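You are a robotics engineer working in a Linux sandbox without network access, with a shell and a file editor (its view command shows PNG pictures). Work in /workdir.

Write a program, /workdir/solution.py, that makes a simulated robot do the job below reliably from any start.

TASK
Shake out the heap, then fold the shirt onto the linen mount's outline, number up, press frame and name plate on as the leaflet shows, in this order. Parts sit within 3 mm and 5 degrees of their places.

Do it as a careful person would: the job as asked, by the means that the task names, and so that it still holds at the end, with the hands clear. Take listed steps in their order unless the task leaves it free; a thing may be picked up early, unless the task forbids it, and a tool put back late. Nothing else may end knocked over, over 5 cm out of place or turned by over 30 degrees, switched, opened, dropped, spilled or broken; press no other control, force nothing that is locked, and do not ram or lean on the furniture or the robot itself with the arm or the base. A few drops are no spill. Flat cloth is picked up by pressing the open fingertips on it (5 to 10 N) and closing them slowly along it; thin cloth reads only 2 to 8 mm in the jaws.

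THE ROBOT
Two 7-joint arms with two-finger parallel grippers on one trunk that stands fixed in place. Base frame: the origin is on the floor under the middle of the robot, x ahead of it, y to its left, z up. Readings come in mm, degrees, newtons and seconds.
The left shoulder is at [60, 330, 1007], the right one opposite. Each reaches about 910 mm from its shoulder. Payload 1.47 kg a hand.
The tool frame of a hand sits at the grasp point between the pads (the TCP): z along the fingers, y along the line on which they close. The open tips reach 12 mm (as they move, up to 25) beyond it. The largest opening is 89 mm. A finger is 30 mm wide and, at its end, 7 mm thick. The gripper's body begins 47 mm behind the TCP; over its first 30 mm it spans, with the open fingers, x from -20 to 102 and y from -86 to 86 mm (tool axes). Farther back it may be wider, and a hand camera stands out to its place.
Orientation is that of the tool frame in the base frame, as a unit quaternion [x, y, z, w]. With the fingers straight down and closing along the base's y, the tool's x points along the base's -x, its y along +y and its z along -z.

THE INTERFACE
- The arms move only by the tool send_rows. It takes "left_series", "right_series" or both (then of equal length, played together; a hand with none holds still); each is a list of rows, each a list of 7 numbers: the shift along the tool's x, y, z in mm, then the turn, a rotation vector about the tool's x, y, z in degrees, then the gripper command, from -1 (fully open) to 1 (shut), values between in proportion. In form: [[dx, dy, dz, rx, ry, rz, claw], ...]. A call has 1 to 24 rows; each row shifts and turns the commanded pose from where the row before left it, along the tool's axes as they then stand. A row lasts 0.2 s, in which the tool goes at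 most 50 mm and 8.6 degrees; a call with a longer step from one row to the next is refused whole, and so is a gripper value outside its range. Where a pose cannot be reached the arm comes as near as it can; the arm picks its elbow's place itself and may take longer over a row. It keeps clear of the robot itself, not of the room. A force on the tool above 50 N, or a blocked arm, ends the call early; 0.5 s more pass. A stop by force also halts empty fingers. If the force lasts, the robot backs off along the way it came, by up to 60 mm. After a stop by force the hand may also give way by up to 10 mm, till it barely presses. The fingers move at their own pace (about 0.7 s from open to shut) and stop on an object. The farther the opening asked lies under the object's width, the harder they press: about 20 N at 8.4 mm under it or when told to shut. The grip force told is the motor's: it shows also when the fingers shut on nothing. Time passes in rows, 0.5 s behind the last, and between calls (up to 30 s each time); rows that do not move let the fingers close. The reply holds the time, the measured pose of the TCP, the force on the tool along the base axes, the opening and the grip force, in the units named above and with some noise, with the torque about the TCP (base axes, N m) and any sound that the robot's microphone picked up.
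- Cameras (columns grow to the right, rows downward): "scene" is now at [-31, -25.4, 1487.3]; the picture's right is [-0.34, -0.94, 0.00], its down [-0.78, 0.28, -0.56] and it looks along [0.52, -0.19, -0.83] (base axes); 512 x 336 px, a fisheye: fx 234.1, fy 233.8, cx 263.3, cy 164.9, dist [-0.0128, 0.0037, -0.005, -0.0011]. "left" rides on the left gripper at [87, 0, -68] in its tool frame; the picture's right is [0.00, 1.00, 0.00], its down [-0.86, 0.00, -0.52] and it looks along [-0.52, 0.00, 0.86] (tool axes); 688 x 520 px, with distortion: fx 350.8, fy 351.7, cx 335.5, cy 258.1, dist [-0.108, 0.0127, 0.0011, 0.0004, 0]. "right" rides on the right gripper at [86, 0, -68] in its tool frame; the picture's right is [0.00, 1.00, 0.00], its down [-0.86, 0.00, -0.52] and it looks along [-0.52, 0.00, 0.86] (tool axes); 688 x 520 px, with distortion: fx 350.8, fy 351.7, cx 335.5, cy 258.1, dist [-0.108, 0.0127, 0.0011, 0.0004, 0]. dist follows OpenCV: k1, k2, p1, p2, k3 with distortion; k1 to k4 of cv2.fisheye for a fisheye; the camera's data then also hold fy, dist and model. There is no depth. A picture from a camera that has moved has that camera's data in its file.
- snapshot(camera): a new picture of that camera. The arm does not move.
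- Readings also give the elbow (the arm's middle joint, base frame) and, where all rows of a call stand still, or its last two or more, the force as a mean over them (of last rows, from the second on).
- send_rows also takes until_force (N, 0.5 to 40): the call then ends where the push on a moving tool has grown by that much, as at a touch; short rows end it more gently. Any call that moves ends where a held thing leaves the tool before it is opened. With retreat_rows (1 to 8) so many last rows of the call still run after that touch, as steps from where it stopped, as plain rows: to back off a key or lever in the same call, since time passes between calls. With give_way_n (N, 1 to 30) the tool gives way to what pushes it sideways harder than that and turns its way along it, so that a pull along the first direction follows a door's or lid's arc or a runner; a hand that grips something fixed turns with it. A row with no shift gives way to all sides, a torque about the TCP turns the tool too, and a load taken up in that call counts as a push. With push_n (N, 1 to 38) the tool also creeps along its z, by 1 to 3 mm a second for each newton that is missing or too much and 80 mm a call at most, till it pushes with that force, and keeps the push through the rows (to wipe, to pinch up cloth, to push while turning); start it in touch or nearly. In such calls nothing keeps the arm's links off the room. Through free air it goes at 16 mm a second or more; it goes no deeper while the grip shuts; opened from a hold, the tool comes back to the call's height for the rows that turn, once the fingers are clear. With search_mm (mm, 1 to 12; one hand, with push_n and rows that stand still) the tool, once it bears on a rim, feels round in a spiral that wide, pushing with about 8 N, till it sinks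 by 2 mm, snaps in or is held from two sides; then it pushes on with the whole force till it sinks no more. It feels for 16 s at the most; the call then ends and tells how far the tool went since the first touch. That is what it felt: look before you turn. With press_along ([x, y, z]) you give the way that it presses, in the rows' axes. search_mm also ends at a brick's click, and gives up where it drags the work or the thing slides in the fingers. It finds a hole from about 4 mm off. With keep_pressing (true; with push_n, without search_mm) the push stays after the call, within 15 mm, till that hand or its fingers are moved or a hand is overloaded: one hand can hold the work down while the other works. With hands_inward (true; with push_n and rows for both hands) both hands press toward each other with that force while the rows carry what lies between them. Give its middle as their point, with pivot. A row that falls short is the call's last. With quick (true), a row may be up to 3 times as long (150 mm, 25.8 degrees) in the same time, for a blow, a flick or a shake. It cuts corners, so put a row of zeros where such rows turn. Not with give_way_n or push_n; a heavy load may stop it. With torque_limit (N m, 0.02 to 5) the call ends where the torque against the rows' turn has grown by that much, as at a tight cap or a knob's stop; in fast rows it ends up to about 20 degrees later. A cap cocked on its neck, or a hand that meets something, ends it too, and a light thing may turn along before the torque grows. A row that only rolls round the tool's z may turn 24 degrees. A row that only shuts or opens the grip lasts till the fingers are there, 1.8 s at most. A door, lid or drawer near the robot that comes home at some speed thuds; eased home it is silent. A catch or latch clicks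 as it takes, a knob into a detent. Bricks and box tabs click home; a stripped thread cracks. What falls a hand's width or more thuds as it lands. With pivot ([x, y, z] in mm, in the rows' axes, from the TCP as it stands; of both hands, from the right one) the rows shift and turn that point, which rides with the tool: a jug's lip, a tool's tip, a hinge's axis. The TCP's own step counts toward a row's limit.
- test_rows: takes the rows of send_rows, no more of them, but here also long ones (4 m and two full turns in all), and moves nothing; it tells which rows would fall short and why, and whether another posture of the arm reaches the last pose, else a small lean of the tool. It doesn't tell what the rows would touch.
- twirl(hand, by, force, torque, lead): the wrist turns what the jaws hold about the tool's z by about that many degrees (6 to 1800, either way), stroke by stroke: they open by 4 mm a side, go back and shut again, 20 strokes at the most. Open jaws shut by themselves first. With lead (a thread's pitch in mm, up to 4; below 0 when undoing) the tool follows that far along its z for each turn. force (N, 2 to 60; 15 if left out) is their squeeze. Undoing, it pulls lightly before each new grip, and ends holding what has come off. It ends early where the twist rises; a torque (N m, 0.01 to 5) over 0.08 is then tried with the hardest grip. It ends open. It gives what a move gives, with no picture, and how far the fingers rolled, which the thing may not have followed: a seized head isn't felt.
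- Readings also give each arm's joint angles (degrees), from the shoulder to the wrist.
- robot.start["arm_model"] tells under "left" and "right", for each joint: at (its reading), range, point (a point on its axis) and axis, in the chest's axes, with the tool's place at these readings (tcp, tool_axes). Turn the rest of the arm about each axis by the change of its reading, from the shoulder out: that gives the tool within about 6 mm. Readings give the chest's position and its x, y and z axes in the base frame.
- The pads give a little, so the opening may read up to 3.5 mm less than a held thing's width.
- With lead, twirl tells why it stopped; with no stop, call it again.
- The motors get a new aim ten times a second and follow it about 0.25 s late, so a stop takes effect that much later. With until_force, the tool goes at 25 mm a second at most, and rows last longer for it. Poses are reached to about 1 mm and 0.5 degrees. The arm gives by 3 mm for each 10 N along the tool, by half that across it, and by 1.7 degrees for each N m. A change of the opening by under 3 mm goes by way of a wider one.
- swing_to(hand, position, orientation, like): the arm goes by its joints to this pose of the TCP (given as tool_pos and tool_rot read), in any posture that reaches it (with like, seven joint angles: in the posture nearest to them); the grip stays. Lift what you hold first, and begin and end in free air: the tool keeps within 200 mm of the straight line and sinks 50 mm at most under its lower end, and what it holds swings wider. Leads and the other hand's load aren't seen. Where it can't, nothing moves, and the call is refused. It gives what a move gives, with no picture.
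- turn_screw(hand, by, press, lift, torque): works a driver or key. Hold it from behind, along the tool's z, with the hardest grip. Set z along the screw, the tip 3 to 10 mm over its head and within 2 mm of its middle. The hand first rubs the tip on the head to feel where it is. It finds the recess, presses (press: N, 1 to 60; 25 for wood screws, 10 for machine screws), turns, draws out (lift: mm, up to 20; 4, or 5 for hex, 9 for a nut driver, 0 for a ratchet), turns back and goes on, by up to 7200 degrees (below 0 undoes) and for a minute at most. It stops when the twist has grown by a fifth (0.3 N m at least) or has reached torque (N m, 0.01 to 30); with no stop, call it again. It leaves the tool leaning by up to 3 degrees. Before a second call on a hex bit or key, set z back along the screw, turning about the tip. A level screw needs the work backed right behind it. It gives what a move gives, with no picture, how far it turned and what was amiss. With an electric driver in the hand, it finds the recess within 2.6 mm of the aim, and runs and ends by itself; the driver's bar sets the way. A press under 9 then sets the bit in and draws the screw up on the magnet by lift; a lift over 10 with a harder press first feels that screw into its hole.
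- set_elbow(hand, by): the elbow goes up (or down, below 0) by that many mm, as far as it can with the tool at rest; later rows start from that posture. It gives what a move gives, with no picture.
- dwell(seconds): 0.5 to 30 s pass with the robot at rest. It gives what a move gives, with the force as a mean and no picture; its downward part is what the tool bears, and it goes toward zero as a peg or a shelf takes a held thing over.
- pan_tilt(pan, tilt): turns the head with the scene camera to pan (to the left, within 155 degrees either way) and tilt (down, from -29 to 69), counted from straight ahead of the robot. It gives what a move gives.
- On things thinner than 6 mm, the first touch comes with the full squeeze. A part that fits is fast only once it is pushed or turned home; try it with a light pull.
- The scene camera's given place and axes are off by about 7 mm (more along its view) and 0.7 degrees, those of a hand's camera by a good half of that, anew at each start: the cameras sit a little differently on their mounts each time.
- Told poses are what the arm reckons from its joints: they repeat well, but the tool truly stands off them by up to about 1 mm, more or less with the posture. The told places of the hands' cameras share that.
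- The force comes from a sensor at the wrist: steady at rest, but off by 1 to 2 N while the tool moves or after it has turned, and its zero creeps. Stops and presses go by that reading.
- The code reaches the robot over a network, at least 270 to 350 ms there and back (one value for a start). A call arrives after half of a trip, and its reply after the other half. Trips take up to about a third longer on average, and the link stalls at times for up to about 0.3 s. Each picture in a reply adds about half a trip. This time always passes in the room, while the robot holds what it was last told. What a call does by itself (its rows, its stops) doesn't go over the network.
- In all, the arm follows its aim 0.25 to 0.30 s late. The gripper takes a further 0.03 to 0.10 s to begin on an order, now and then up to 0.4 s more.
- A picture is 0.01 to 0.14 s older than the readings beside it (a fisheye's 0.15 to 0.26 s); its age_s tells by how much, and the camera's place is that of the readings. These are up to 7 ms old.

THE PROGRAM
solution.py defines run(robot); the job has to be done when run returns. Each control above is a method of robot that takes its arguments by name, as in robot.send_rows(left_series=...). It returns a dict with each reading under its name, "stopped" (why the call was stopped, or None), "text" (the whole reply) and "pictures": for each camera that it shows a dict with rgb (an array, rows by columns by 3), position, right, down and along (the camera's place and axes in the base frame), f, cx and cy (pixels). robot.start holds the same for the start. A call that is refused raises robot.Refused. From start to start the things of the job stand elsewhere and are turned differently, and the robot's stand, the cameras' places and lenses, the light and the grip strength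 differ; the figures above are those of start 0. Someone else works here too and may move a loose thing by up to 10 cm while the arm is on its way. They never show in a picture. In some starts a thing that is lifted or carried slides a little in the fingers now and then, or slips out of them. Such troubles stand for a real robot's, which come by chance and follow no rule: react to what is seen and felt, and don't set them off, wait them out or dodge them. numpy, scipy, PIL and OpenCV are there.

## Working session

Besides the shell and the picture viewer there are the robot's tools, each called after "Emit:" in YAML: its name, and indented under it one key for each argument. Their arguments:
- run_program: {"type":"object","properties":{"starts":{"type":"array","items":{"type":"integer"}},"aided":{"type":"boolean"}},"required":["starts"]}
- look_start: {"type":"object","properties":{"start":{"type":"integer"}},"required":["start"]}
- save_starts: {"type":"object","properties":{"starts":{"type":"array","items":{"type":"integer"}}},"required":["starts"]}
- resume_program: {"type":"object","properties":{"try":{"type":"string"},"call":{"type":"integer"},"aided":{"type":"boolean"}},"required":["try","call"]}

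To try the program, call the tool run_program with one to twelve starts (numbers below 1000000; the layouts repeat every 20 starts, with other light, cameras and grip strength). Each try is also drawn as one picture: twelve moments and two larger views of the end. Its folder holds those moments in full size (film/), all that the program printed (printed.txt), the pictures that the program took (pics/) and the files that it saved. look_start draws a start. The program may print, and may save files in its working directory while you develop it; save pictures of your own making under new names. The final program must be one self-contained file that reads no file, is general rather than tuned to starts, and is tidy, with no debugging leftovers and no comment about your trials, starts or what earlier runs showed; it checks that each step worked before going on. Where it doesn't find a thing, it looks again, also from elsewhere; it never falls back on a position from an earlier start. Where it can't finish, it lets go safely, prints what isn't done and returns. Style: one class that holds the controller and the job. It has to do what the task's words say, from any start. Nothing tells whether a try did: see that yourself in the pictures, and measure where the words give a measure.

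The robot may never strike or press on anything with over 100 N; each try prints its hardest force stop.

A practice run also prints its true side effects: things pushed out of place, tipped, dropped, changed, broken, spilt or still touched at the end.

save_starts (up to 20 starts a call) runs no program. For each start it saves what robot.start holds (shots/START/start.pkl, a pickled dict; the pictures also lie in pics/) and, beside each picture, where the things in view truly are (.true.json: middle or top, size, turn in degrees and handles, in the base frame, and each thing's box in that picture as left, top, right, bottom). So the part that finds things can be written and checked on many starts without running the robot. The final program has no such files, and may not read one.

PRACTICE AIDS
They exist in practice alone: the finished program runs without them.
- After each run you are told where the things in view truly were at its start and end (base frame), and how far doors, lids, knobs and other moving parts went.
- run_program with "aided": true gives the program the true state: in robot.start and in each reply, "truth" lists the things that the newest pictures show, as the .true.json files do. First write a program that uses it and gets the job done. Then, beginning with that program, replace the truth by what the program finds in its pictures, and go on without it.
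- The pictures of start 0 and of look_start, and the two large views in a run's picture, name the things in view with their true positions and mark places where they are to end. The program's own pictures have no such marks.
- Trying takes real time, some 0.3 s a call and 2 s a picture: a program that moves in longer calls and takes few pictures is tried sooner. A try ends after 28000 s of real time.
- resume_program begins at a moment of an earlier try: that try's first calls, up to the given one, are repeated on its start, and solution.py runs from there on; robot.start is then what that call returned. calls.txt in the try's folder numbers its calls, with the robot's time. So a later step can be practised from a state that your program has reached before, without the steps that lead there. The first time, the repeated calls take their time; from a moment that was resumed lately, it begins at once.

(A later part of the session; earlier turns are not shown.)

```bash
cd /workdir; ls; wc -l src/*.py dev/*.py; cat dev/build.sh
```

```text
__pycache__
dev
old
pics
runs
shots
solution.py
src
start0
   254 src/a_geometry.py
   110 src/b_cloth.py
    62 src/b_plate.py
   241 src/c_control.py
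   402 src/d_shirt.py
   311 src/e_frame.py
   120 dev/base.py
    29 dev/cam.py
    25 dev/e1.py
    38 dev/e2.py
    82 dev/e3.py
    84 dev/e4.py
    43 dev/e5.py
    70 dev/e6.py
    61 dev/e7.py
    20 dev/grid.py
     7 dev/h.py
    82 dev/hooks.py
    14 dev/jumps.py
    33 dev/kin.py
    13 dev/lg.py
   133 dev/mock.py
    12 dev/pick.py
    14 dev/seq.py
    25 dev/sheet.py
    22 dev/stages.py
     3 dev/sub.py
    15 dev/t1.py
     5 dev/t2.py
    53 dev/t3.py
    21 dev/t4.py
   107 dev/t5.py
    22 dev/tv.py
    23 dev/widths.py
  2556 total
#!/bin/sh
# usage: build.sh trialfile
cd /workdir; cat src/[a-y]_*.py dev/hooks.py "$1" > solution.py; python3 -m py_compile solution.py && wc -l solution.py
```

```bash
cd /workdir; cat src/a_geometry.py src/b_cloth.py
```

```text
"""Shakes out a shirt, folds it onto a linen mount, then presses on the frame and its name plate.

Lengths are in mm and angles in degrees, in the robot's base frame.
"""
from collections import namedtuple
from contextlib import suppress

import cv2
import numpy as np
from scipy import ndimage
from scipy.optimize import least_squares
from scipy.spatial.transform import Rotation

HANDS = ("left", "right")
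SIDE = {"left": 1, "right": -1}
OTHER = {"left": "right", "right": "left"}
X, Y, Z = np.eye(3)

# The robot
SHOULDER = {hand: np.array([60.0, 330.0 * SIDE[hand], 1007.0]) for hand in HANDS}
WRIST = 250.0                               # from the TCP back to the wrist
EASY_REACH = (255.0, 690.0)                 # shoulder to wrist, neither cramped nor stretched
TIP = 24.5                                  # the fingertips beyond the TCP, up to half open
FINGER = 30.0                               # its width
CAMERA = np.array([87.0, 0.0, -68.0])
BODY = np.array([[x, y * s, -47.0] for x, y in ((102, 25), (20, 70), (-20, 70)) for s in (1, -1)])

# The things: sizes as (along x, along y), heights above the table
TABLE = 740.0
DESK = ((170.0, -900.0), (766.0, 640.0))    # the part of the table in front of the leaflet
PAD_TOP = 18.0
LINEN_TOP = 27.0
BOARD_TOP = 11.0                            # what the frame and the plate lie on at first
SEAT_TOP = 20.0                             # what the frame stands on once it is home
FRAME_HEIGHT = 72.0
GLASS = 11.0                                # its depth under the rim
RAIL = 18.0
PLATE_HEIGHT = 12.0                         # with its pins
PINS = 6.0
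PIN_SPAN = 44.0
HEM = 305.0
LENGTH = 435.0
SLEEVE = 240.0                              # from the shirt's middle to a sleeve's tip
FOLDED = (220.0, 180.0)

Pose = namedtuple("Pose", "place heading lean roll gap")
Cloth = namedtuple("Cloth", "edge points print")
Shape = namedtuple("Shape", "name size colour band contrast")


class Mishap(Exception):
    """A step went wrong and has to be begun again."""


# ---- Geometry

def turn(degrees):
    """The rotation about the vertical."""
    return Rotation.from_euler("z", degrees, degrees=True).as_matrix()


def fingers_down(heading, lean=0.0, roll=0.0):
    """Tool axes with the camera's side toward heading; lean moves the wrist to that side, roll to the left of it."""
    return Rotation.from_euler("ZYX", np.stack([heading, lean, -roll], -1), degrees=True).as_matrix() * [1, -1, -1]


def axes_of(pose):
    return fingers_down(pose.heading, pose.lean, pose.roll)


def between(first, second, part):
    return Pose(*(a + (b - a) * part for a, b in zip(first, second)))


def moved(pose, by, **changes):
    return pose._replace(place=pose.place + by, **changes)


def at(xy, z):
    """Points of the table's plane, raised to z."""
    xy = np.asarray(xy, float)[..., :2]
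    return np.concatenate([xy, np.broadcast_to(z, xy.shape[:-1])[..., None]], -1)


def unit(v):
    return np.asarray(v, float) / max(np.linalg.norm(v), 1e-9)


def heading_of(v):
    return np.degrees(np.arctan2(v[..., 1], v[..., 0]))


def toward(heading):
    return np.array([np.cos(np.radians(heading)), np.sin(np.radians(heading))])


def wrapped(degrees, period=360.0):
    return (degrees + period / 2) % period - period / 2


def placed(pose, points):
    """Points of a thing's own plane on the table, for its pose (x, y, yaw)."""
    return np.asarray(points, float) @ turn(pose[2])[:2, :2].T + pose[:2]


def local(pose, points):
    """The inverse of placed."""
    return (np.asarray(points, float) - pose[:2]) @ turn(pose[2])[:2, :2]


def beyond(pose, size, points):
    """How far points lie outside a rectangle; below 0 within it."""
    return (np.abs(local(pose, points)) - np.array(size) / 2).max(-1)


def grid(low, high, step):
    """Points of a box as an array [along x, along y, ..., coordinate]."""
    return np.stack(np.meshgrid(*(np.arange(a, b, step) for a, b in zip(low, high)), indexing="ij"), -1)


# ---- Pictures

def corrected(view, offset):
    """A picture whose camera is shifted and turned, in its own axes, by offset."""
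    axes = view["told_axes"]
    return dict(view, place=view["told_place"] + offset[:3] @ axes,
                axes=Rotation.from_rotvec(offset[3:], degrees=True).as_matrix() @ axes)


def project(view, points):
    """The pixels of points in space."""
    c = (np.asarray(points, float) - view["place"]) @ view["axes"].T
    x, y = np.moveaxis(c[..., :2] / np.maximum(c[..., 2:], 1.0), -1, 0)
    r2, d = x * x + y * y, view["dist"]
    if view["model"] == "fisheye":
        r = np.sqrt(r2) + 1e-9
        t = np.arctan(r)
        k = t * np.polyval([d[3], d[2], d[1], d[0], 1], t * t) / r
        u, v = x * k, y * k
    else:
        k = np.where(r2 < 4, np.polyval([d[4], d[1], d[0], 1], r2), 10.0)
        u = x * k + 2 * d[2] * x * y + d[3] * (r2 + 2 * x * x)
        v = y * k + 2 * d[3] * x * y + d[2] * (r2 + 2 * y * y)
    return np.stack([u * view["f"] + view["cx"], v * view["fy"] + view["cy"]], -1)


def sample(view, points):
    """The colours that a picture shows at points in space; NaN where it does not see them."""
    pixels = np.clip(project(view, points), -1e4, 1e4).astype(np.float32)
    return cv2.remap(view["rgb"], pixels.reshape(len(points), -1, 2), None, cv2.INTER_LINEAR,
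                     borderValue=(np.nan,) * 3).reshape(points.shape)


def redness(rgb):
    return np.log((rgb[..., 0] + 8) / (rgb[..., 1] + 8))


def blueness(rgb):
    return np.log((rgb[..., 2] + 8) / (rgb[..., 1] + 8))


MOUNT = Shape("mount", (253.0, 213.0), lambda rgb: np.where(blueness(rgb) > 0.05, np.nan, -redness(rgb)), 16.0, 0.035)
PAD = Shape("mount's pad", (312.0, 272.0), lambda rgb: np.where(blueness(rgb) > 0.05, np.nan, redness(rgb)), 10.0, 0.08)
FRAME = Shape("frame", (291.0, 251.0), lambda rgb: redness(rgb) + blueness(rgb), 16.0, 0.05)
PLATE = Shape("name plate", (16.0, 66.0), lambda rgb: -redness(rgb) - blueness(rgb), 6.0, 0.1)


def find_band(view, shape, z, near, radius):
    """Pose and contrast of the rectangle near that place whose border shows most of the shape's colour."""
    step, half = shape.band / 4, np.array(shape.size) / 2
    reach = np.ceil((np.hypot(*half) + 2 * shape.band) / step) * step
    points = grid(np.subtract(near[:2], radius + reach), np.add(near[:2], radius + reach), step)
    image = shape.colour(sample(view, at(points, z)))
    seen = np.isfinite(image).astype(np.float32)
    image = np.nan_to_num(np.clip(image, -1.2, 1.2)).astype(np.float32)
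    offsets = grid((-reach, -reach), (reach + step / 2,) * 2, step)
    allowed = np.abs(points - near[:2]).max(-1) <= radius

    def mean(region):
        total, share = (cv2.filter2D(layer, -1, region.astype(np.float32) / region.sum()) for layer in (image, seen))
        return np.where(share > 0.3, total / np.maximum(share, 0.3), np.nan)

    best = (None, -np.inf)
    for yaw in range(-30, 31, 3):
        q = local(np.array([0, 0, yaw]), offsets)
        depth, across = (np.abs(q) - half).max(-1), (np.abs(q) - half).argmax(-1)
        sides = [(across == axis) & (q[..., axis] * sign > 0) & (np.abs(depth) < shape.band)
                 for axis in (0, 1) for sign in (-1, 1)]
        steps = np.nan_to_num([mean(side & (depth <= 0)) - mean(side & (depth > 0)) for side in sides])
        score = np.where(allowed, (np.minimum(steps, 6 * shape.contrast).mean(0) + steps.min(0)) / 2, -1)
        where = np.unravel_index(score.argmax(), score.shape)
        if score[where] > best[1]:
            best = (np.array([*points[where], yaw], float), float(score[where]))
    return best


def edge_marks(view, shape, z, pose, reach):
    """Finds a rectangle's sides near their expected places, four marks on each.

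    A mark is a ray in the camera's axes, with the axis and sign of its side.
    """
    marks, across = [], np.arange(-reach - 4, reach + 4.1, 0.25)
    for axis in (0, 1):
        along = np.linspace(-0.4, 0.4, 96) * shape.size[1 - axis]
        for sign in (-1, 1):
            q = np.zeros((len(along), len(across), 2))
            q[..., axis], q[..., 1 - axis] = sign * (shape.size[axis] / 2 + across), along[:, None]
            profiles = shape.colour(sample(view, at(placed(pose, q), z)).reshape(4, 24, -1, 3).mean(1))
            for profile, middle in zip(profiles, q.reshape(4, 24, -1, 2).mean(1)):
                if np.isfinite(profile).all():
                    k = 16 + ndimage.gaussian_filter1d(profile, 4, order=1)[16:-16].argmin()
                    marks.append([*view["axes"] @ (at(placed(pose, middle[k]), z) - view["place"]), axis, sign])
    return np.array(marks).reshape(-1, 5)


def mark_errors(view, marks, shape, z, pose):
    """How far each mark lies outside its side of the rectangle."""
    rays = marks[:, :3] @ view["axes"]
    hits = view["place"][:2] + rays[:, :2] * ((z - view["place"][2]) / rays[:, 2:])
    axis = marks[:, 3].astype(int)
    return local(pose, hits)[np.arange(len(marks)), axis] * marks[:, 4] - np.array(shape.size)[axis] / 2


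def robust_fit(errors, start, spread):
    """The values with the least errors, outliers aside; spread is how far each is expected from its start."""
    values, weights = start, 1.0
    for scale in (3.0, 1.0, 0.6, 0.6):
        values = least_squares(lambda v: np.concatenate([weights * errors(v) / 0.4, (v - start) / spread]), values).x
        weights = 1 / (1 + (errors(values) / scale) ** 2)
    return values


def find_rectangle(view, shape, z, near, radius):
    """The pose of a rectangle with its top at about z, its marks, and that top's seeming height; or None."""
    pose, contrast = find_band(view, shape, z, near, radius)
    if contrast < shape.contrast:
        return None
    values = np.array([*pose, z])
    for reach in (shape.band / 2, shape.band / 4):
        marks = edge_marks(view, shape, values[3], values[:3], reach)
        if len(marks) < 10:
            return None
        values = robust_fit(lambda v: mark_errors(view, marks, shape, v[3], v[:3]), values, np.array([20, 20, 10, 8]))
    agree = np.abs(mark_errors(view, marks, shape, values[3], values[:3])) < 1.5
    return (values[:3], marks, values[3]) if agree.sum() >= 9 else None


def fit_camera(sights, shape, z, pose):
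    """A rectangle's pose and the camera's offset, from pairs of a view and its marks."""
    def errors(v):
        return np.concatenate([mark_errors(corrected(view, v[4:]), marks, shape, z, v[:3]) - v[3] for view, marks in sights])

    values = robust_fit(errors, np.array([*pose, *np.zeros(7)]), np.array([50, 50, 10, 0.5, 3, 3, 4, 0.3, 0.3, 0.3]))
    return values[:3], values[4:], np.mean(np.abs(errors(values)) < 1.0)


# ---- The outline of cloth

def disc(radius):
    return cv2.getStructuringElement(cv2.MORPH_ELLIPSE, (2 * radius + 1, 2 * radius + 1))


def cloth_masks(colours, cell):
    """The largest blue patch with its print filled in, and that print; cell is a pixel's size."""
    colours = cv2.GaussianBlur(colours, (0, 0), 0.8)
    blue = cv2.morphologyEx((blueness(colours) > 0.12).astype(np.uint8), cv2.MORPH_OPEN, disc(1))
    labels, count = ndimage.label(cv2.morphologyEx(blue, cv2.MORPH_CLOSE, disc(round(9 / cell))))
    if count == 0:
        return labels > 0, labels > 0
    cloth = ndimage.binary_fill_holes(labels == 1 + np.bincount(labels.ravel())[1:].argmax())
    inner = cv2.erode(cloth.astype(np.uint8), disc(round(6 / cell))) > 0
    red = colours[..., 0]
    return cloth, inner & (red > 1.9 * np.nanmedian(red[cloth])) & (blueness(colours) < 0.15)


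def border(mask, points):
    """The edge of a patch as points 2 mm apart, running anticlockwise."""
    cells = max(cv2.findContours(mask.astype(np.uint8), cv2.RETR_EXTERNAL, cv2.CHAIN_APPROX_NONE)[0], key=len)[:, 0]
    line = ndimage.gaussian_filter1d(points[cells[:, 1], cells[:, 0]], 1.0, axis=0, mode="wrap")
    if cv2.contourArea(line.astype(np.float32), oriented=True) < 0:
        line = line[::-1]
    line = np.vstack([line, line[:1]])
    run = np.concatenate([[0], np.cumsum(np.linalg.norm(np.diff(line, axis=0), axis=1))])
    return np.stack([np.interp(np.arange(0, run[-1], 2.0), run, c) for c in line.T], -1)


def bends(edge, arm):
    """How far the edge turns at each point, between chords of that length, and the way into the cloth there."""
    before, after = (np.roll(edge, k * round(arm / 2), 0) - edge for k in (1, -1))
    bend = wrapped(heading_of(after) - heading_of(-before))
    return bend, toward(heading_of(-before) + bend / 2 + 90).T


def corners(edge):
    """Indices of the edge's outward corners."""
    bend = bends(edge, 36)[0]
    return np.flatnonzero((bend > 38) & (bend == ndimage.maximum_filter1d(bend, 25, mode="wrap")))


def tip(edge, distance):
    """Index of the point that is both far out, by the given distances, and sharp."""
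    return int((distance + 0.3 * np.minimum(bends(edge, 30)[0], 110)).argmax())


def straightness(edge, start, count):
    """How far a stretch of the edge strays from its chord, and the chord."""
    piece = edge[(start + np.arange(count + 1)) % len(edge)]
    chord = piece[-1] - piece[0]
    return np.abs((piece - piece[0]) @ unit([-chord[1], chord[0]])).max(), chord


def find_hem(edge, heading=None):
    """Indices of the hem's two corners, the cloth lying left of the way from the first to the second, or None.

    Where that way's heading is known, a less tidy hem will do.
    """
    best, found = 65 if heading is None else 110, None
    for first in corners(edge):
        for second in corners(edge):
            stray, chord = straightness(edge, first, (second - first) % len(edge))
            short = HEM - np.linalg.norm(chord)
            if not -28 < short < 60 or (heading is not None and abs(wrapped(heading_of(chord) - heading)) > 30):
                continue
            sides = [straightness(edge, first - 70, 70), straightness(edge, second, 70)]
            bend = [wrapped(k * (heading_of(side) - heading_of(chord))) for k, (_, side) in zip((-1, 1), sides)]
            faults = sorted(2 * side_stray + abs(b - 90) for (side_stray, _), b in zip(sides, bend))
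            fault = stray + max(short / 2, -short) + faults[0] + faults[1] / 2
            if fault < best:
                best, found = fault, (first, second)
    return found


def fit_body(edge, pose, width, length):
    """Refines the pose of a straight-sided end of the cloth; its x runs from the end's middle along the cloth.

    Also tells the width, and how far the end and the sides stray from straight lines.
    """
    def errors(values, end, sides):
        q = local(values[:3], edge)
        return np.concatenate([0.5 * q[end, 0], np.abs(q[sides, 1]) - values[3] / 2])

    values = np.array([*pose, width])
    for slack in (40, 25):
        q = local(values[:3], edge)
        end = (np.abs(q[:, 0]) < slack) & (np.abs(q[:, 1]) < values[3] / 2 - 25)
        sides = (q[:, 0] > 30) & (q[:, 0] < length) & (np.abs(q[:, 1]) > values[3] / 4)
        if end.sum() < 20 or sides.sum() < 40:
            return values[:3], 0.0, np.inf
        values = least_squares(errors, values, args=(end, sides), loss="soft_l1", f_scale=3).x
    return values[:3], values[3], np.percentile(np.abs(errors(values, end, sides)), 90)


def extent(cloth, pose):
    """How far the cloth runs along a pose's x, and the middle of that end."""
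    q = local(pose, cloth.edge)
    length = q[:, 0].max()
    end = q[q[:, 0] > length - 25, 1]
    return length, (end.min() + end.max()) / 2


def side_edge(cloth, pose, side, places):
    """How far the cloth stands out from its axis at these places along it; side 1 is on the robot's left."""
    q = local(pose, cloth.edge) * (1, side * np.sign(toward(pose[2])[0]))
    return np.array([q[np.abs(q[:, 0] - x) < 10, 1].max(initial=0.0) for x in places])
```

```bash
cd /workdir; cat src/b_plate.py src/c_control.py
```

```text
# ---- The name plate and its holes

def brass_patches(colours, scale, glare=1.0):
    """Labels the patches that are yellower, or by glare brighter, than what is around; scale is pixels a millimetre."""
    colours = cv2.GaussianBlur(np.nan_to_num(colours), (0, 0), 0.5 * scale)
    around = cv2.medianBlur(colours.astype(np.uint8), 50 * scale + 1).astype(np.float32)
    shine = np.maximum(np.log((colours[..., 0] + 8) / (around[..., 0] + 8)), 0) * (blueness(colours) < -0.03)
    brass = PLATE.colour(colours) - np.maximum(PLATE.colour(around), 0.12) + glare * shine > 0.22
    return ndimage.label(cv2.morphologyEx(brass.astype(np.uint8), cv2.MORPH_CLOSE, disc(scale)))[0]


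def find_brass(view, z, near, radius):
    """The pose of the name plate near that place, however it lies, or None."""
    points = grid(np.subtract(near[:2], radius + 45), np.add(near[:2], radius + 45), 0.5)
    colours, found, best = sample(view, at(points, z)), None, 0.75
    for glare in (1.0, 0.0):
        labels = brass_patches(colours, 2, glare)
        for label in np.flatnonzero(np.bincount(labels.ravel())[1:] > 1000) + 1:
            patch, shades = points[labels == label], colours[labels == label]
            golden = np.nanpercentile(-blueness(shades), 95) + np.nanmedian(shades[:, 0]) / 500
            pose = np.array([0, 0, wrapped(heading_of(np.linalg.eigh(np.cov(patch.T))[1][:, 0]), 180)])
            low, high = np.percentile(local(pose, patch), (2, 98), axis=0)
            if high[0] - low[0] < 22 and 52 < high[1] - low[1] < 74 and golden > best:
                found, best = np.array([*placed(pose, (low + high) / 2), pose[2]]), golden
        if found is not None:
            break
    return found


def plate_roll(view, z, pose):
    """How far the name plate has rolled toward its x: 0 on its pins, 38 aslant, 90 on an edge, 180 on its face."""
    q = grid((-30, -40), (30, 40), 0.25)
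    colours, across, along = sample(view, at(placed(pose, q), z)), q[:, 0, 0], np.abs(q[0, :, 1])
    labels = brass_patches(colours, 4)
    brass = labels == 1 + np.bincount(labels[np.abs(across) < 8].ravel(), minlength=2)[1:].argmax()
    body = across[brass[:, along < 17].mean(1) > 0.5]
    if len(body) == 0:
        raise Mishap("the name plate is not clearly seen")
    across = across - body.mean()
    if np.ptp(body) < 11:
        return -90 * np.sign(across @ brass[:, np.abs(along - PIN_SPAN / 2) < 2].sum(1))
    shade = np.log(np.nan_to_num(colours[..., 0]) + 8)
    letters = (shade - ndimage.median_filter(shade, (1, 21)))[:, along < 17].std(1) * (np.abs(across) < 6.5)
    if letters.max() < 0.07:
        return 180
    line = across[letters > 0.45 * letters.max()] - 0.35
    off_middle, shrunk = (line.min() + line.max()) / 2, 4.5 - np.ptp(line)
    return 38 * np.sign(off_middle) if abs(off_middle) + shrunk > 1.7 else 0


def find_holes(view, z, seat):
    """The pose of the two holes in the frame's rail, near seat, or None."""
    q = grid((-14, -38), (14, 38), 0.25)
    shade = np.log(np.nan_to_num(sample(view, at(placed(seat, q), z)), nan=255).sum(-1) + 10)
    dark = cv2.GaussianBlur(shade, (0, 0), 16) - cv2.GaussianBlur(shade, (0, 0), 5)
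    near = [np.where(np.abs(q - (0, sign * PIN_SPAN / 2)).max(-1) < 6, dark, 0) for sign in (1, -1)]
    first, second = (placed(seat, q.reshape(-1, 2)[scores.argmax()]) for scores in near)
    if min(scores.max() for scores in near) < 0.35 or abs(np.linalg.norm(first - second) - PIN_SPAN) > 2.5:
        return None
    return np.array([*(first + second) / 2, heading_of(first - second) - 90])


class ShirtFramer:
    """Drives the two arms through the whole job."""

    def __init__(self, robot):
        self.robot = robot
        self.reading = robot.start
        self.aim, self.sent = {}, {}
        self.queue, self.busy = [], set()
        self.offset = {camera: np.zeros(6) for camera in (*HANDS, "scene")}
        self.grip_turn = {}
        self.clicks = 0                     # catches heard to snap, less those heard to pop
        self.framed = self.cramped = False
        self.table = TABLE
        self.lane = 0.0
        self.mount = self.frame = self.plate = None
        self.rim = BOARD_TOP + FRAME_HEIGHT
        self.aim.update(self.resting(HANDS))
        self.halt()

    def require(self, fact, complaint):
        if not fact:
            raise Mishap(complaint)

    def found(self, thing, complaint):
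        if thing is None:
            raise Mishap(complaint)
        return thing

    # ---- Moving

    def call(self, control, **arguments):
        try:
            self.reading = getattr(self.robot, control)(**arguments)
        except self.robot.Refused as refusal:
            raise Mishap(str(refusal)) from refusal
        sounds = self.reading["text"].partition("heard:")[2].partition("\n")[0]
        self.clicks += sounds.count("snap") - sounds.count("pop")

    def measured(self, hand):
        return np.array(self.reading[hand + "_tool_pos"]), Rotation.from_quat(self.reading[hand + "_tool_rot"]).as_matrix()

    def holds(self, hand, least=1.2):
        return self.aim[hand].gap == 0 and self.reading[hand + "_finger_gap"] > least

    def plan(self, goals, speed=45.0, rows=1):
        """Queues a straight move of the hands in goals; speed is in mm a row."""
        for hand, goal in goals.items():
            now = self.aim[hand]
            swivel = np.linalg.norm(np.subtract(goal[1:4], now[1:4]))
            rows = max(rows, np.linalg.norm(goal.place - now.place) / speed, swivel / max(7.0, speed / 6))
        rows = int(np.ceil(rows - 1e-6)) if goals else 0
        for k in range(1, rows + 1):
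            self.queue.append(self.aim | {hand: between(self.aim[hand], goal, k / rows) for hand, goal in goals.items()})
        self.aim.update(goals)
        self.busy.update(goals)

    def row(self, hand, pose):
        place, axes = self.sent[hand]
        self.sent[hand] = pose.place, axes_of(pose)
        twist = Rotation.from_matrix(axes.T @ self.sent[hand][1]).as_rotvec(degrees=True)
        return [float(v) for v in (*(pose.place - place) @ axes, *twist, np.clip(1 - pose.gap / 44.5, -1, 1))]

    def play(self, **options):
        """Runs the queued moves, and tells whether a touch that was asked for ended them."""
        steps, hands = self.queue, sorted(self.busy)
        self.queue, self.busy = [], set()
        for first in range(0, len(steps), 24):
            series = {hand + "_series": [self.row(hand, step[hand]) for step in steps[first:first + 24]] for hand in hands}
            rows = np.array(list(series.values()))
            shift, twist = np.linalg.norm(rows[..., :3], axis=-1), np.linalg.norm(rows[..., 3:6], axis=-1)
            quick = {"quick": True} if shift.max() > 49.9 or twist.max() > 8.55 else {}
            self.call("send_rows", **series, **quick, **options)
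            stopped = self.reading["stopped"]
            astray = max(np.linalg.norm(self.measured(hand)[0] - self.sent[hand][0]) for hand in hands)
            at_rest = shift[:, -1].max() < 13 and twist[:, -1].max() < 3
            if stopped or options or at_rest or "short by" in self.reading["text"]:
                self.sent.update({hand: self.measured(hand) for hand in hands})
            if stopped or options or astray > 25:
                for hand in hands:
                    self.take_up_pose(hand)
            if stopped and "as much as was asked" in stopped:
                return True
            if (stopped and "search_mm" not in options) or (astray > 25 and not options):
                raise Mishap(stopped or "a place was out of reach")
        return False

    def move(self, goals, speed=45.0, rows=1, **options):
        self.plan(goals, speed, rows)
        return self.play(**options)

    def take_up_pose(self, hand):
        """Goes on from where the hand really is."""
        place, axes = self.sent[hand] = self.measured(hand)
        heading, lean, roll = Rotation.from_matrix(axes * [1, -1, -1]).as_euler("ZYX", degrees=True)
        aim = self.aim[hand]
        self.aim[hand] = Pose(place, aim.heading + wrapped(heading - aim.heading), lean, -roll, aim.gap)

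    def shifted(self, hands, by=0.0, **changes):
        return {hand: moved(self.aim[hand], by, **changes) for hand in hands}

    def tips(self, hand):
        return self.aim[hand].place + TIP * axes_of(self.aim[hand])[:, 2]

    def ground(self, xy):
        """The height of what stands on the table at these points."""
        height = PAD_TOP * (beyond(self.mount, PAD.size, xy) < 0) + (LINEN_TOP - PAD_TOP) * (beyond(self.mount, MOUNT.size, xy) < 0)
        return self.table + np.where(beyond(self.frame, FRAME.size, xy) < 0, self.rim, height)

    def reach(self, hand, tips, heading=None, tilt=(0.0, 0.0), gap=None, level=False):
        """The pose with the fingertips at tips, as near the wished angles as the arm's reach and the frame allow.

        tilt is how far the wrist is to lean toward the base's x and y; level keeps both fingertips equally high.
        """
        heading = 90.0 * SIDE[hand] if heading is None else heading
        most_roll = 0 if level else 45
        swivels, leans, rolls = grid((-75, -55, -most_roll), (76, 56, most_roll + 1), 5.0).reshape(-1, 3).T
        axes = fingers_down(heading + swivels, leans, rolls)
        along = axes[..., 2]
        places = tips - TIP * along
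        arm = places - WRIST * along - SHOULDER[hand]
        span = np.linalg.norm(arm, axis=-1)
        body = places[:, None] + np.einsum("nij,kj->nki", axes, BODY)
        clash = np.minimum(10 - beyond(self.frame, FRAME.size, body[..., :2]), self.table + self.rim + 10 - body[..., 2])
        off_tilt = np.degrees(np.arccos(np.clip(-along @ unit([*np.tan(np.radians(tilt)), 1]), -1, 1)))
        cost = (off_tilt + np.abs(swivels) + np.abs(span - np.clip(span, *EASY_REACH))
                + 3 * np.maximum(np.abs(heading + swivels - heading_of(arm)) - 145, 0) + 20 * np.maximum(clash.max(1), 0))
        best = cost.argmin()
        return Pose(places[best], heading + swivels[best], leans[best], rolls[best], self.aim[hand].gap if gap is None else gap)

    def lift_off(self, hands, rise):
        """Queues a move straight up that keeps the hands' angles as far as their reach allows."""
        poses = {}
        for hand in hands:
            along = axes_of(self.aim[hand])[:, 2]
            poses[hand] = self.reach(hand, self.tips(hand) + rise * Z, self.aim[hand].heading,
                                     np.degrees(np.arctan(along[:2] / along[2])))
        self.plan(poses, 55)

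    def resting(self, hands):
        """Poses beside the work, out of the cameras' way."""
        return {hand: Pose(np.array([400.0, 400.0 * SIDE[hand] + self.lane / 2, self.table + 380]), 90.0 * SIDE[hand], 0.0, 0.0, 89.0)
                for hand in hands}

    def swing(self, hand, pose):
        """Brings a free arm to a pose by its joints, with the elbow up and so clear of the walls."""
        outward = heading_of(pose.place - WRIST * axes_of(pose)[:, 2] - SHOULDER[hand])
        posture = [-SIDE[hand] * outward, -20, 0, 110, 0, 90, SIDE[hand] * wrapped(pose.heading - outward)]
        self.play()
        place, axes = self.measured(hand)
        if np.linalg.norm(place - pose.place) > 3 or np.abs(axes - axes_of(pose)).max() > 0.03:
            with suppress(Mishap):
                self.call("swing_to", hand=hand, position=pose.place.tolist(), like=[float(q) for q in posture],
                          orientation=Rotation.from_matrix(axes_of(pose)).as_quat().tolist())
                self.aim[hand] = pose._replace(gap=self.aim[hand].gap)
            self.take_up_pose(hand)
        if np.linalg.norm(self.aim[hand].place - pose.place) > 3 or self.aim[hand].gap != pose.gap:
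            self.move({hand: pose}, 90, rows=2)

    def park(self, hands=HANDS):
        """Runs what is queued and takes the hands up and out of the way."""
        low = [hand for hand in hands if self.aim[hand].place[2] < self.table + 170]
        with suppress(Mishap):
            if low:
                self.lift_off(low, self.table + 190 - min(self.aim[hand].place[2] for hand in low))
            self.play()
        for hand, pose in self.resting(hands).items():
            with suppress(Mishap):
                self.swing(hand, pose)

    def halt(self):
        """Forgets the queued moves."""
        self.queue, self.busy = [], set()
        for hand in HANDS:
            self.take_up_pose(hand)
            self.aim[hand] = self.aim[hand]._replace(gap=0.0 if self.reading[hand + "_finger_force"] > 5 else 45.0)

    # ---- Looking

    def look(self, camera):
        picture = self.robot.snapshot(camera=camera)["pictures"][camera]
        u, _, v = np.linalg.svd(np.array([picture[axis] for axis in ("right", "down", "along")]))
        view = dict(picture, rgb=np.asarray(picture["rgb"], np.float32), told_place=np.array(picture["position"]), told_axes=u @ v)
        return corrected(view, self.offset[camera])

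    def look_down(self, hand, xy, height, heading=0.0):
        """A picture from a hand's camera straight above xy, with the other hand at rest."""
        pose = Pose(at(xy, self.table + height) - fingers_down(heading, -18.0) @ CAMERA, heading, -18.0, 0.0, 89.0)
        self.park([OTHER[hand]])
        self.swing(hand, pose)
        return self.look(hand)

    def locate(self, shape, top, places, hand=None):
        """Looks down at these places in turn till a shape shows; gives its pose and the height of its top."""
        for xy in places:
            for _ in range(3):
                xy = np.clip(xy[:2], (330, -620), (500, 450))
                view = self.look_down(hand or ("left" if xy[1] > -240 else "right"), xy, top + 400)
                found = find_rectangle(view, shape, self.table + top, xy, 140)
                if found is None:
                    break
                if np.linalg.norm(np.clip(found[0][:2], (330, -620), (500, 450)) - xy) < 35:
                    return found[0], found[2] - self.table
                xy = found[0]
        raise Mishap(f"the {shape.name} is not found")

    def calibrate(self, hand, shape, top, places):
        """Finds a shape, and from turned views of it how the hand's camera sits."""
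        self.offset[hand] = np.zeros(6)
        pose, z = self.locate(shape, top, places, hand)[0], self.table + top
        outward, sights = heading_of(pose[:2] - SHOULDER[hand][:2]), []
        for swivel, height in ((0, 420), (65, 350), (130, 390)):
            view = self.look_down(hand, pose, top + height, outward + swivel * SIDE[hand])
            found = find_rectangle(view, shape, z, pose, 24)
            if found is None:
                raise Mishap(f"the {shape.name} is not clearly seen")
            sights.append((view, found[1]))
        pose, offset, agreement = fit_camera(sights, shape, z, pose)
        if agreement < 0.7:
            raise Mishap(f"the views of the {shape.name} do not agree")
        self.offset[hand] = offset
        return pose

    def check_mount(self):
        """Makes sure that the mount is still where it was."""
        with suppress(Mishap):
            pose = self.locate(PAD, PAD_TOP, [self.mount + (0, away, 0) for away in (0, 120, -120)], "left")[0]
            if np.abs(pose - self.mount).max() > 2.5:
                self.mount = pose

    def survey(self):
        """Finds the mount, the frame and the free lane between them, and calibrates the hands' cameras."""
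        self.park()
        self.call("pan_tilt", pan=-8, tilt=52)
        self.mount = self.calibrate("left", MOUNT, LINEN_TOP, [(400, y) for y in (250, 100, 400)])
        self.frame = self.calibrate("right", FRAME, self.rim, [(410, self.mount[1] - away) for away in (690, 560, 820)])
        self.plate = np.array([*placed(self.frame, (-FRAME.size[0] / 2 - 28, 0)), self.frame[2]])
        pad = self.mount[1] - PAD.size[1] / 2
        wall = placed(self.frame, np.multiply(FRAME.size, [(0.5, 0.5), (-0.5, 0.5)]))[:, 1].max()
        self.lane = max((pad + wall) / 2, min(wall + 235, pad - 170))
```

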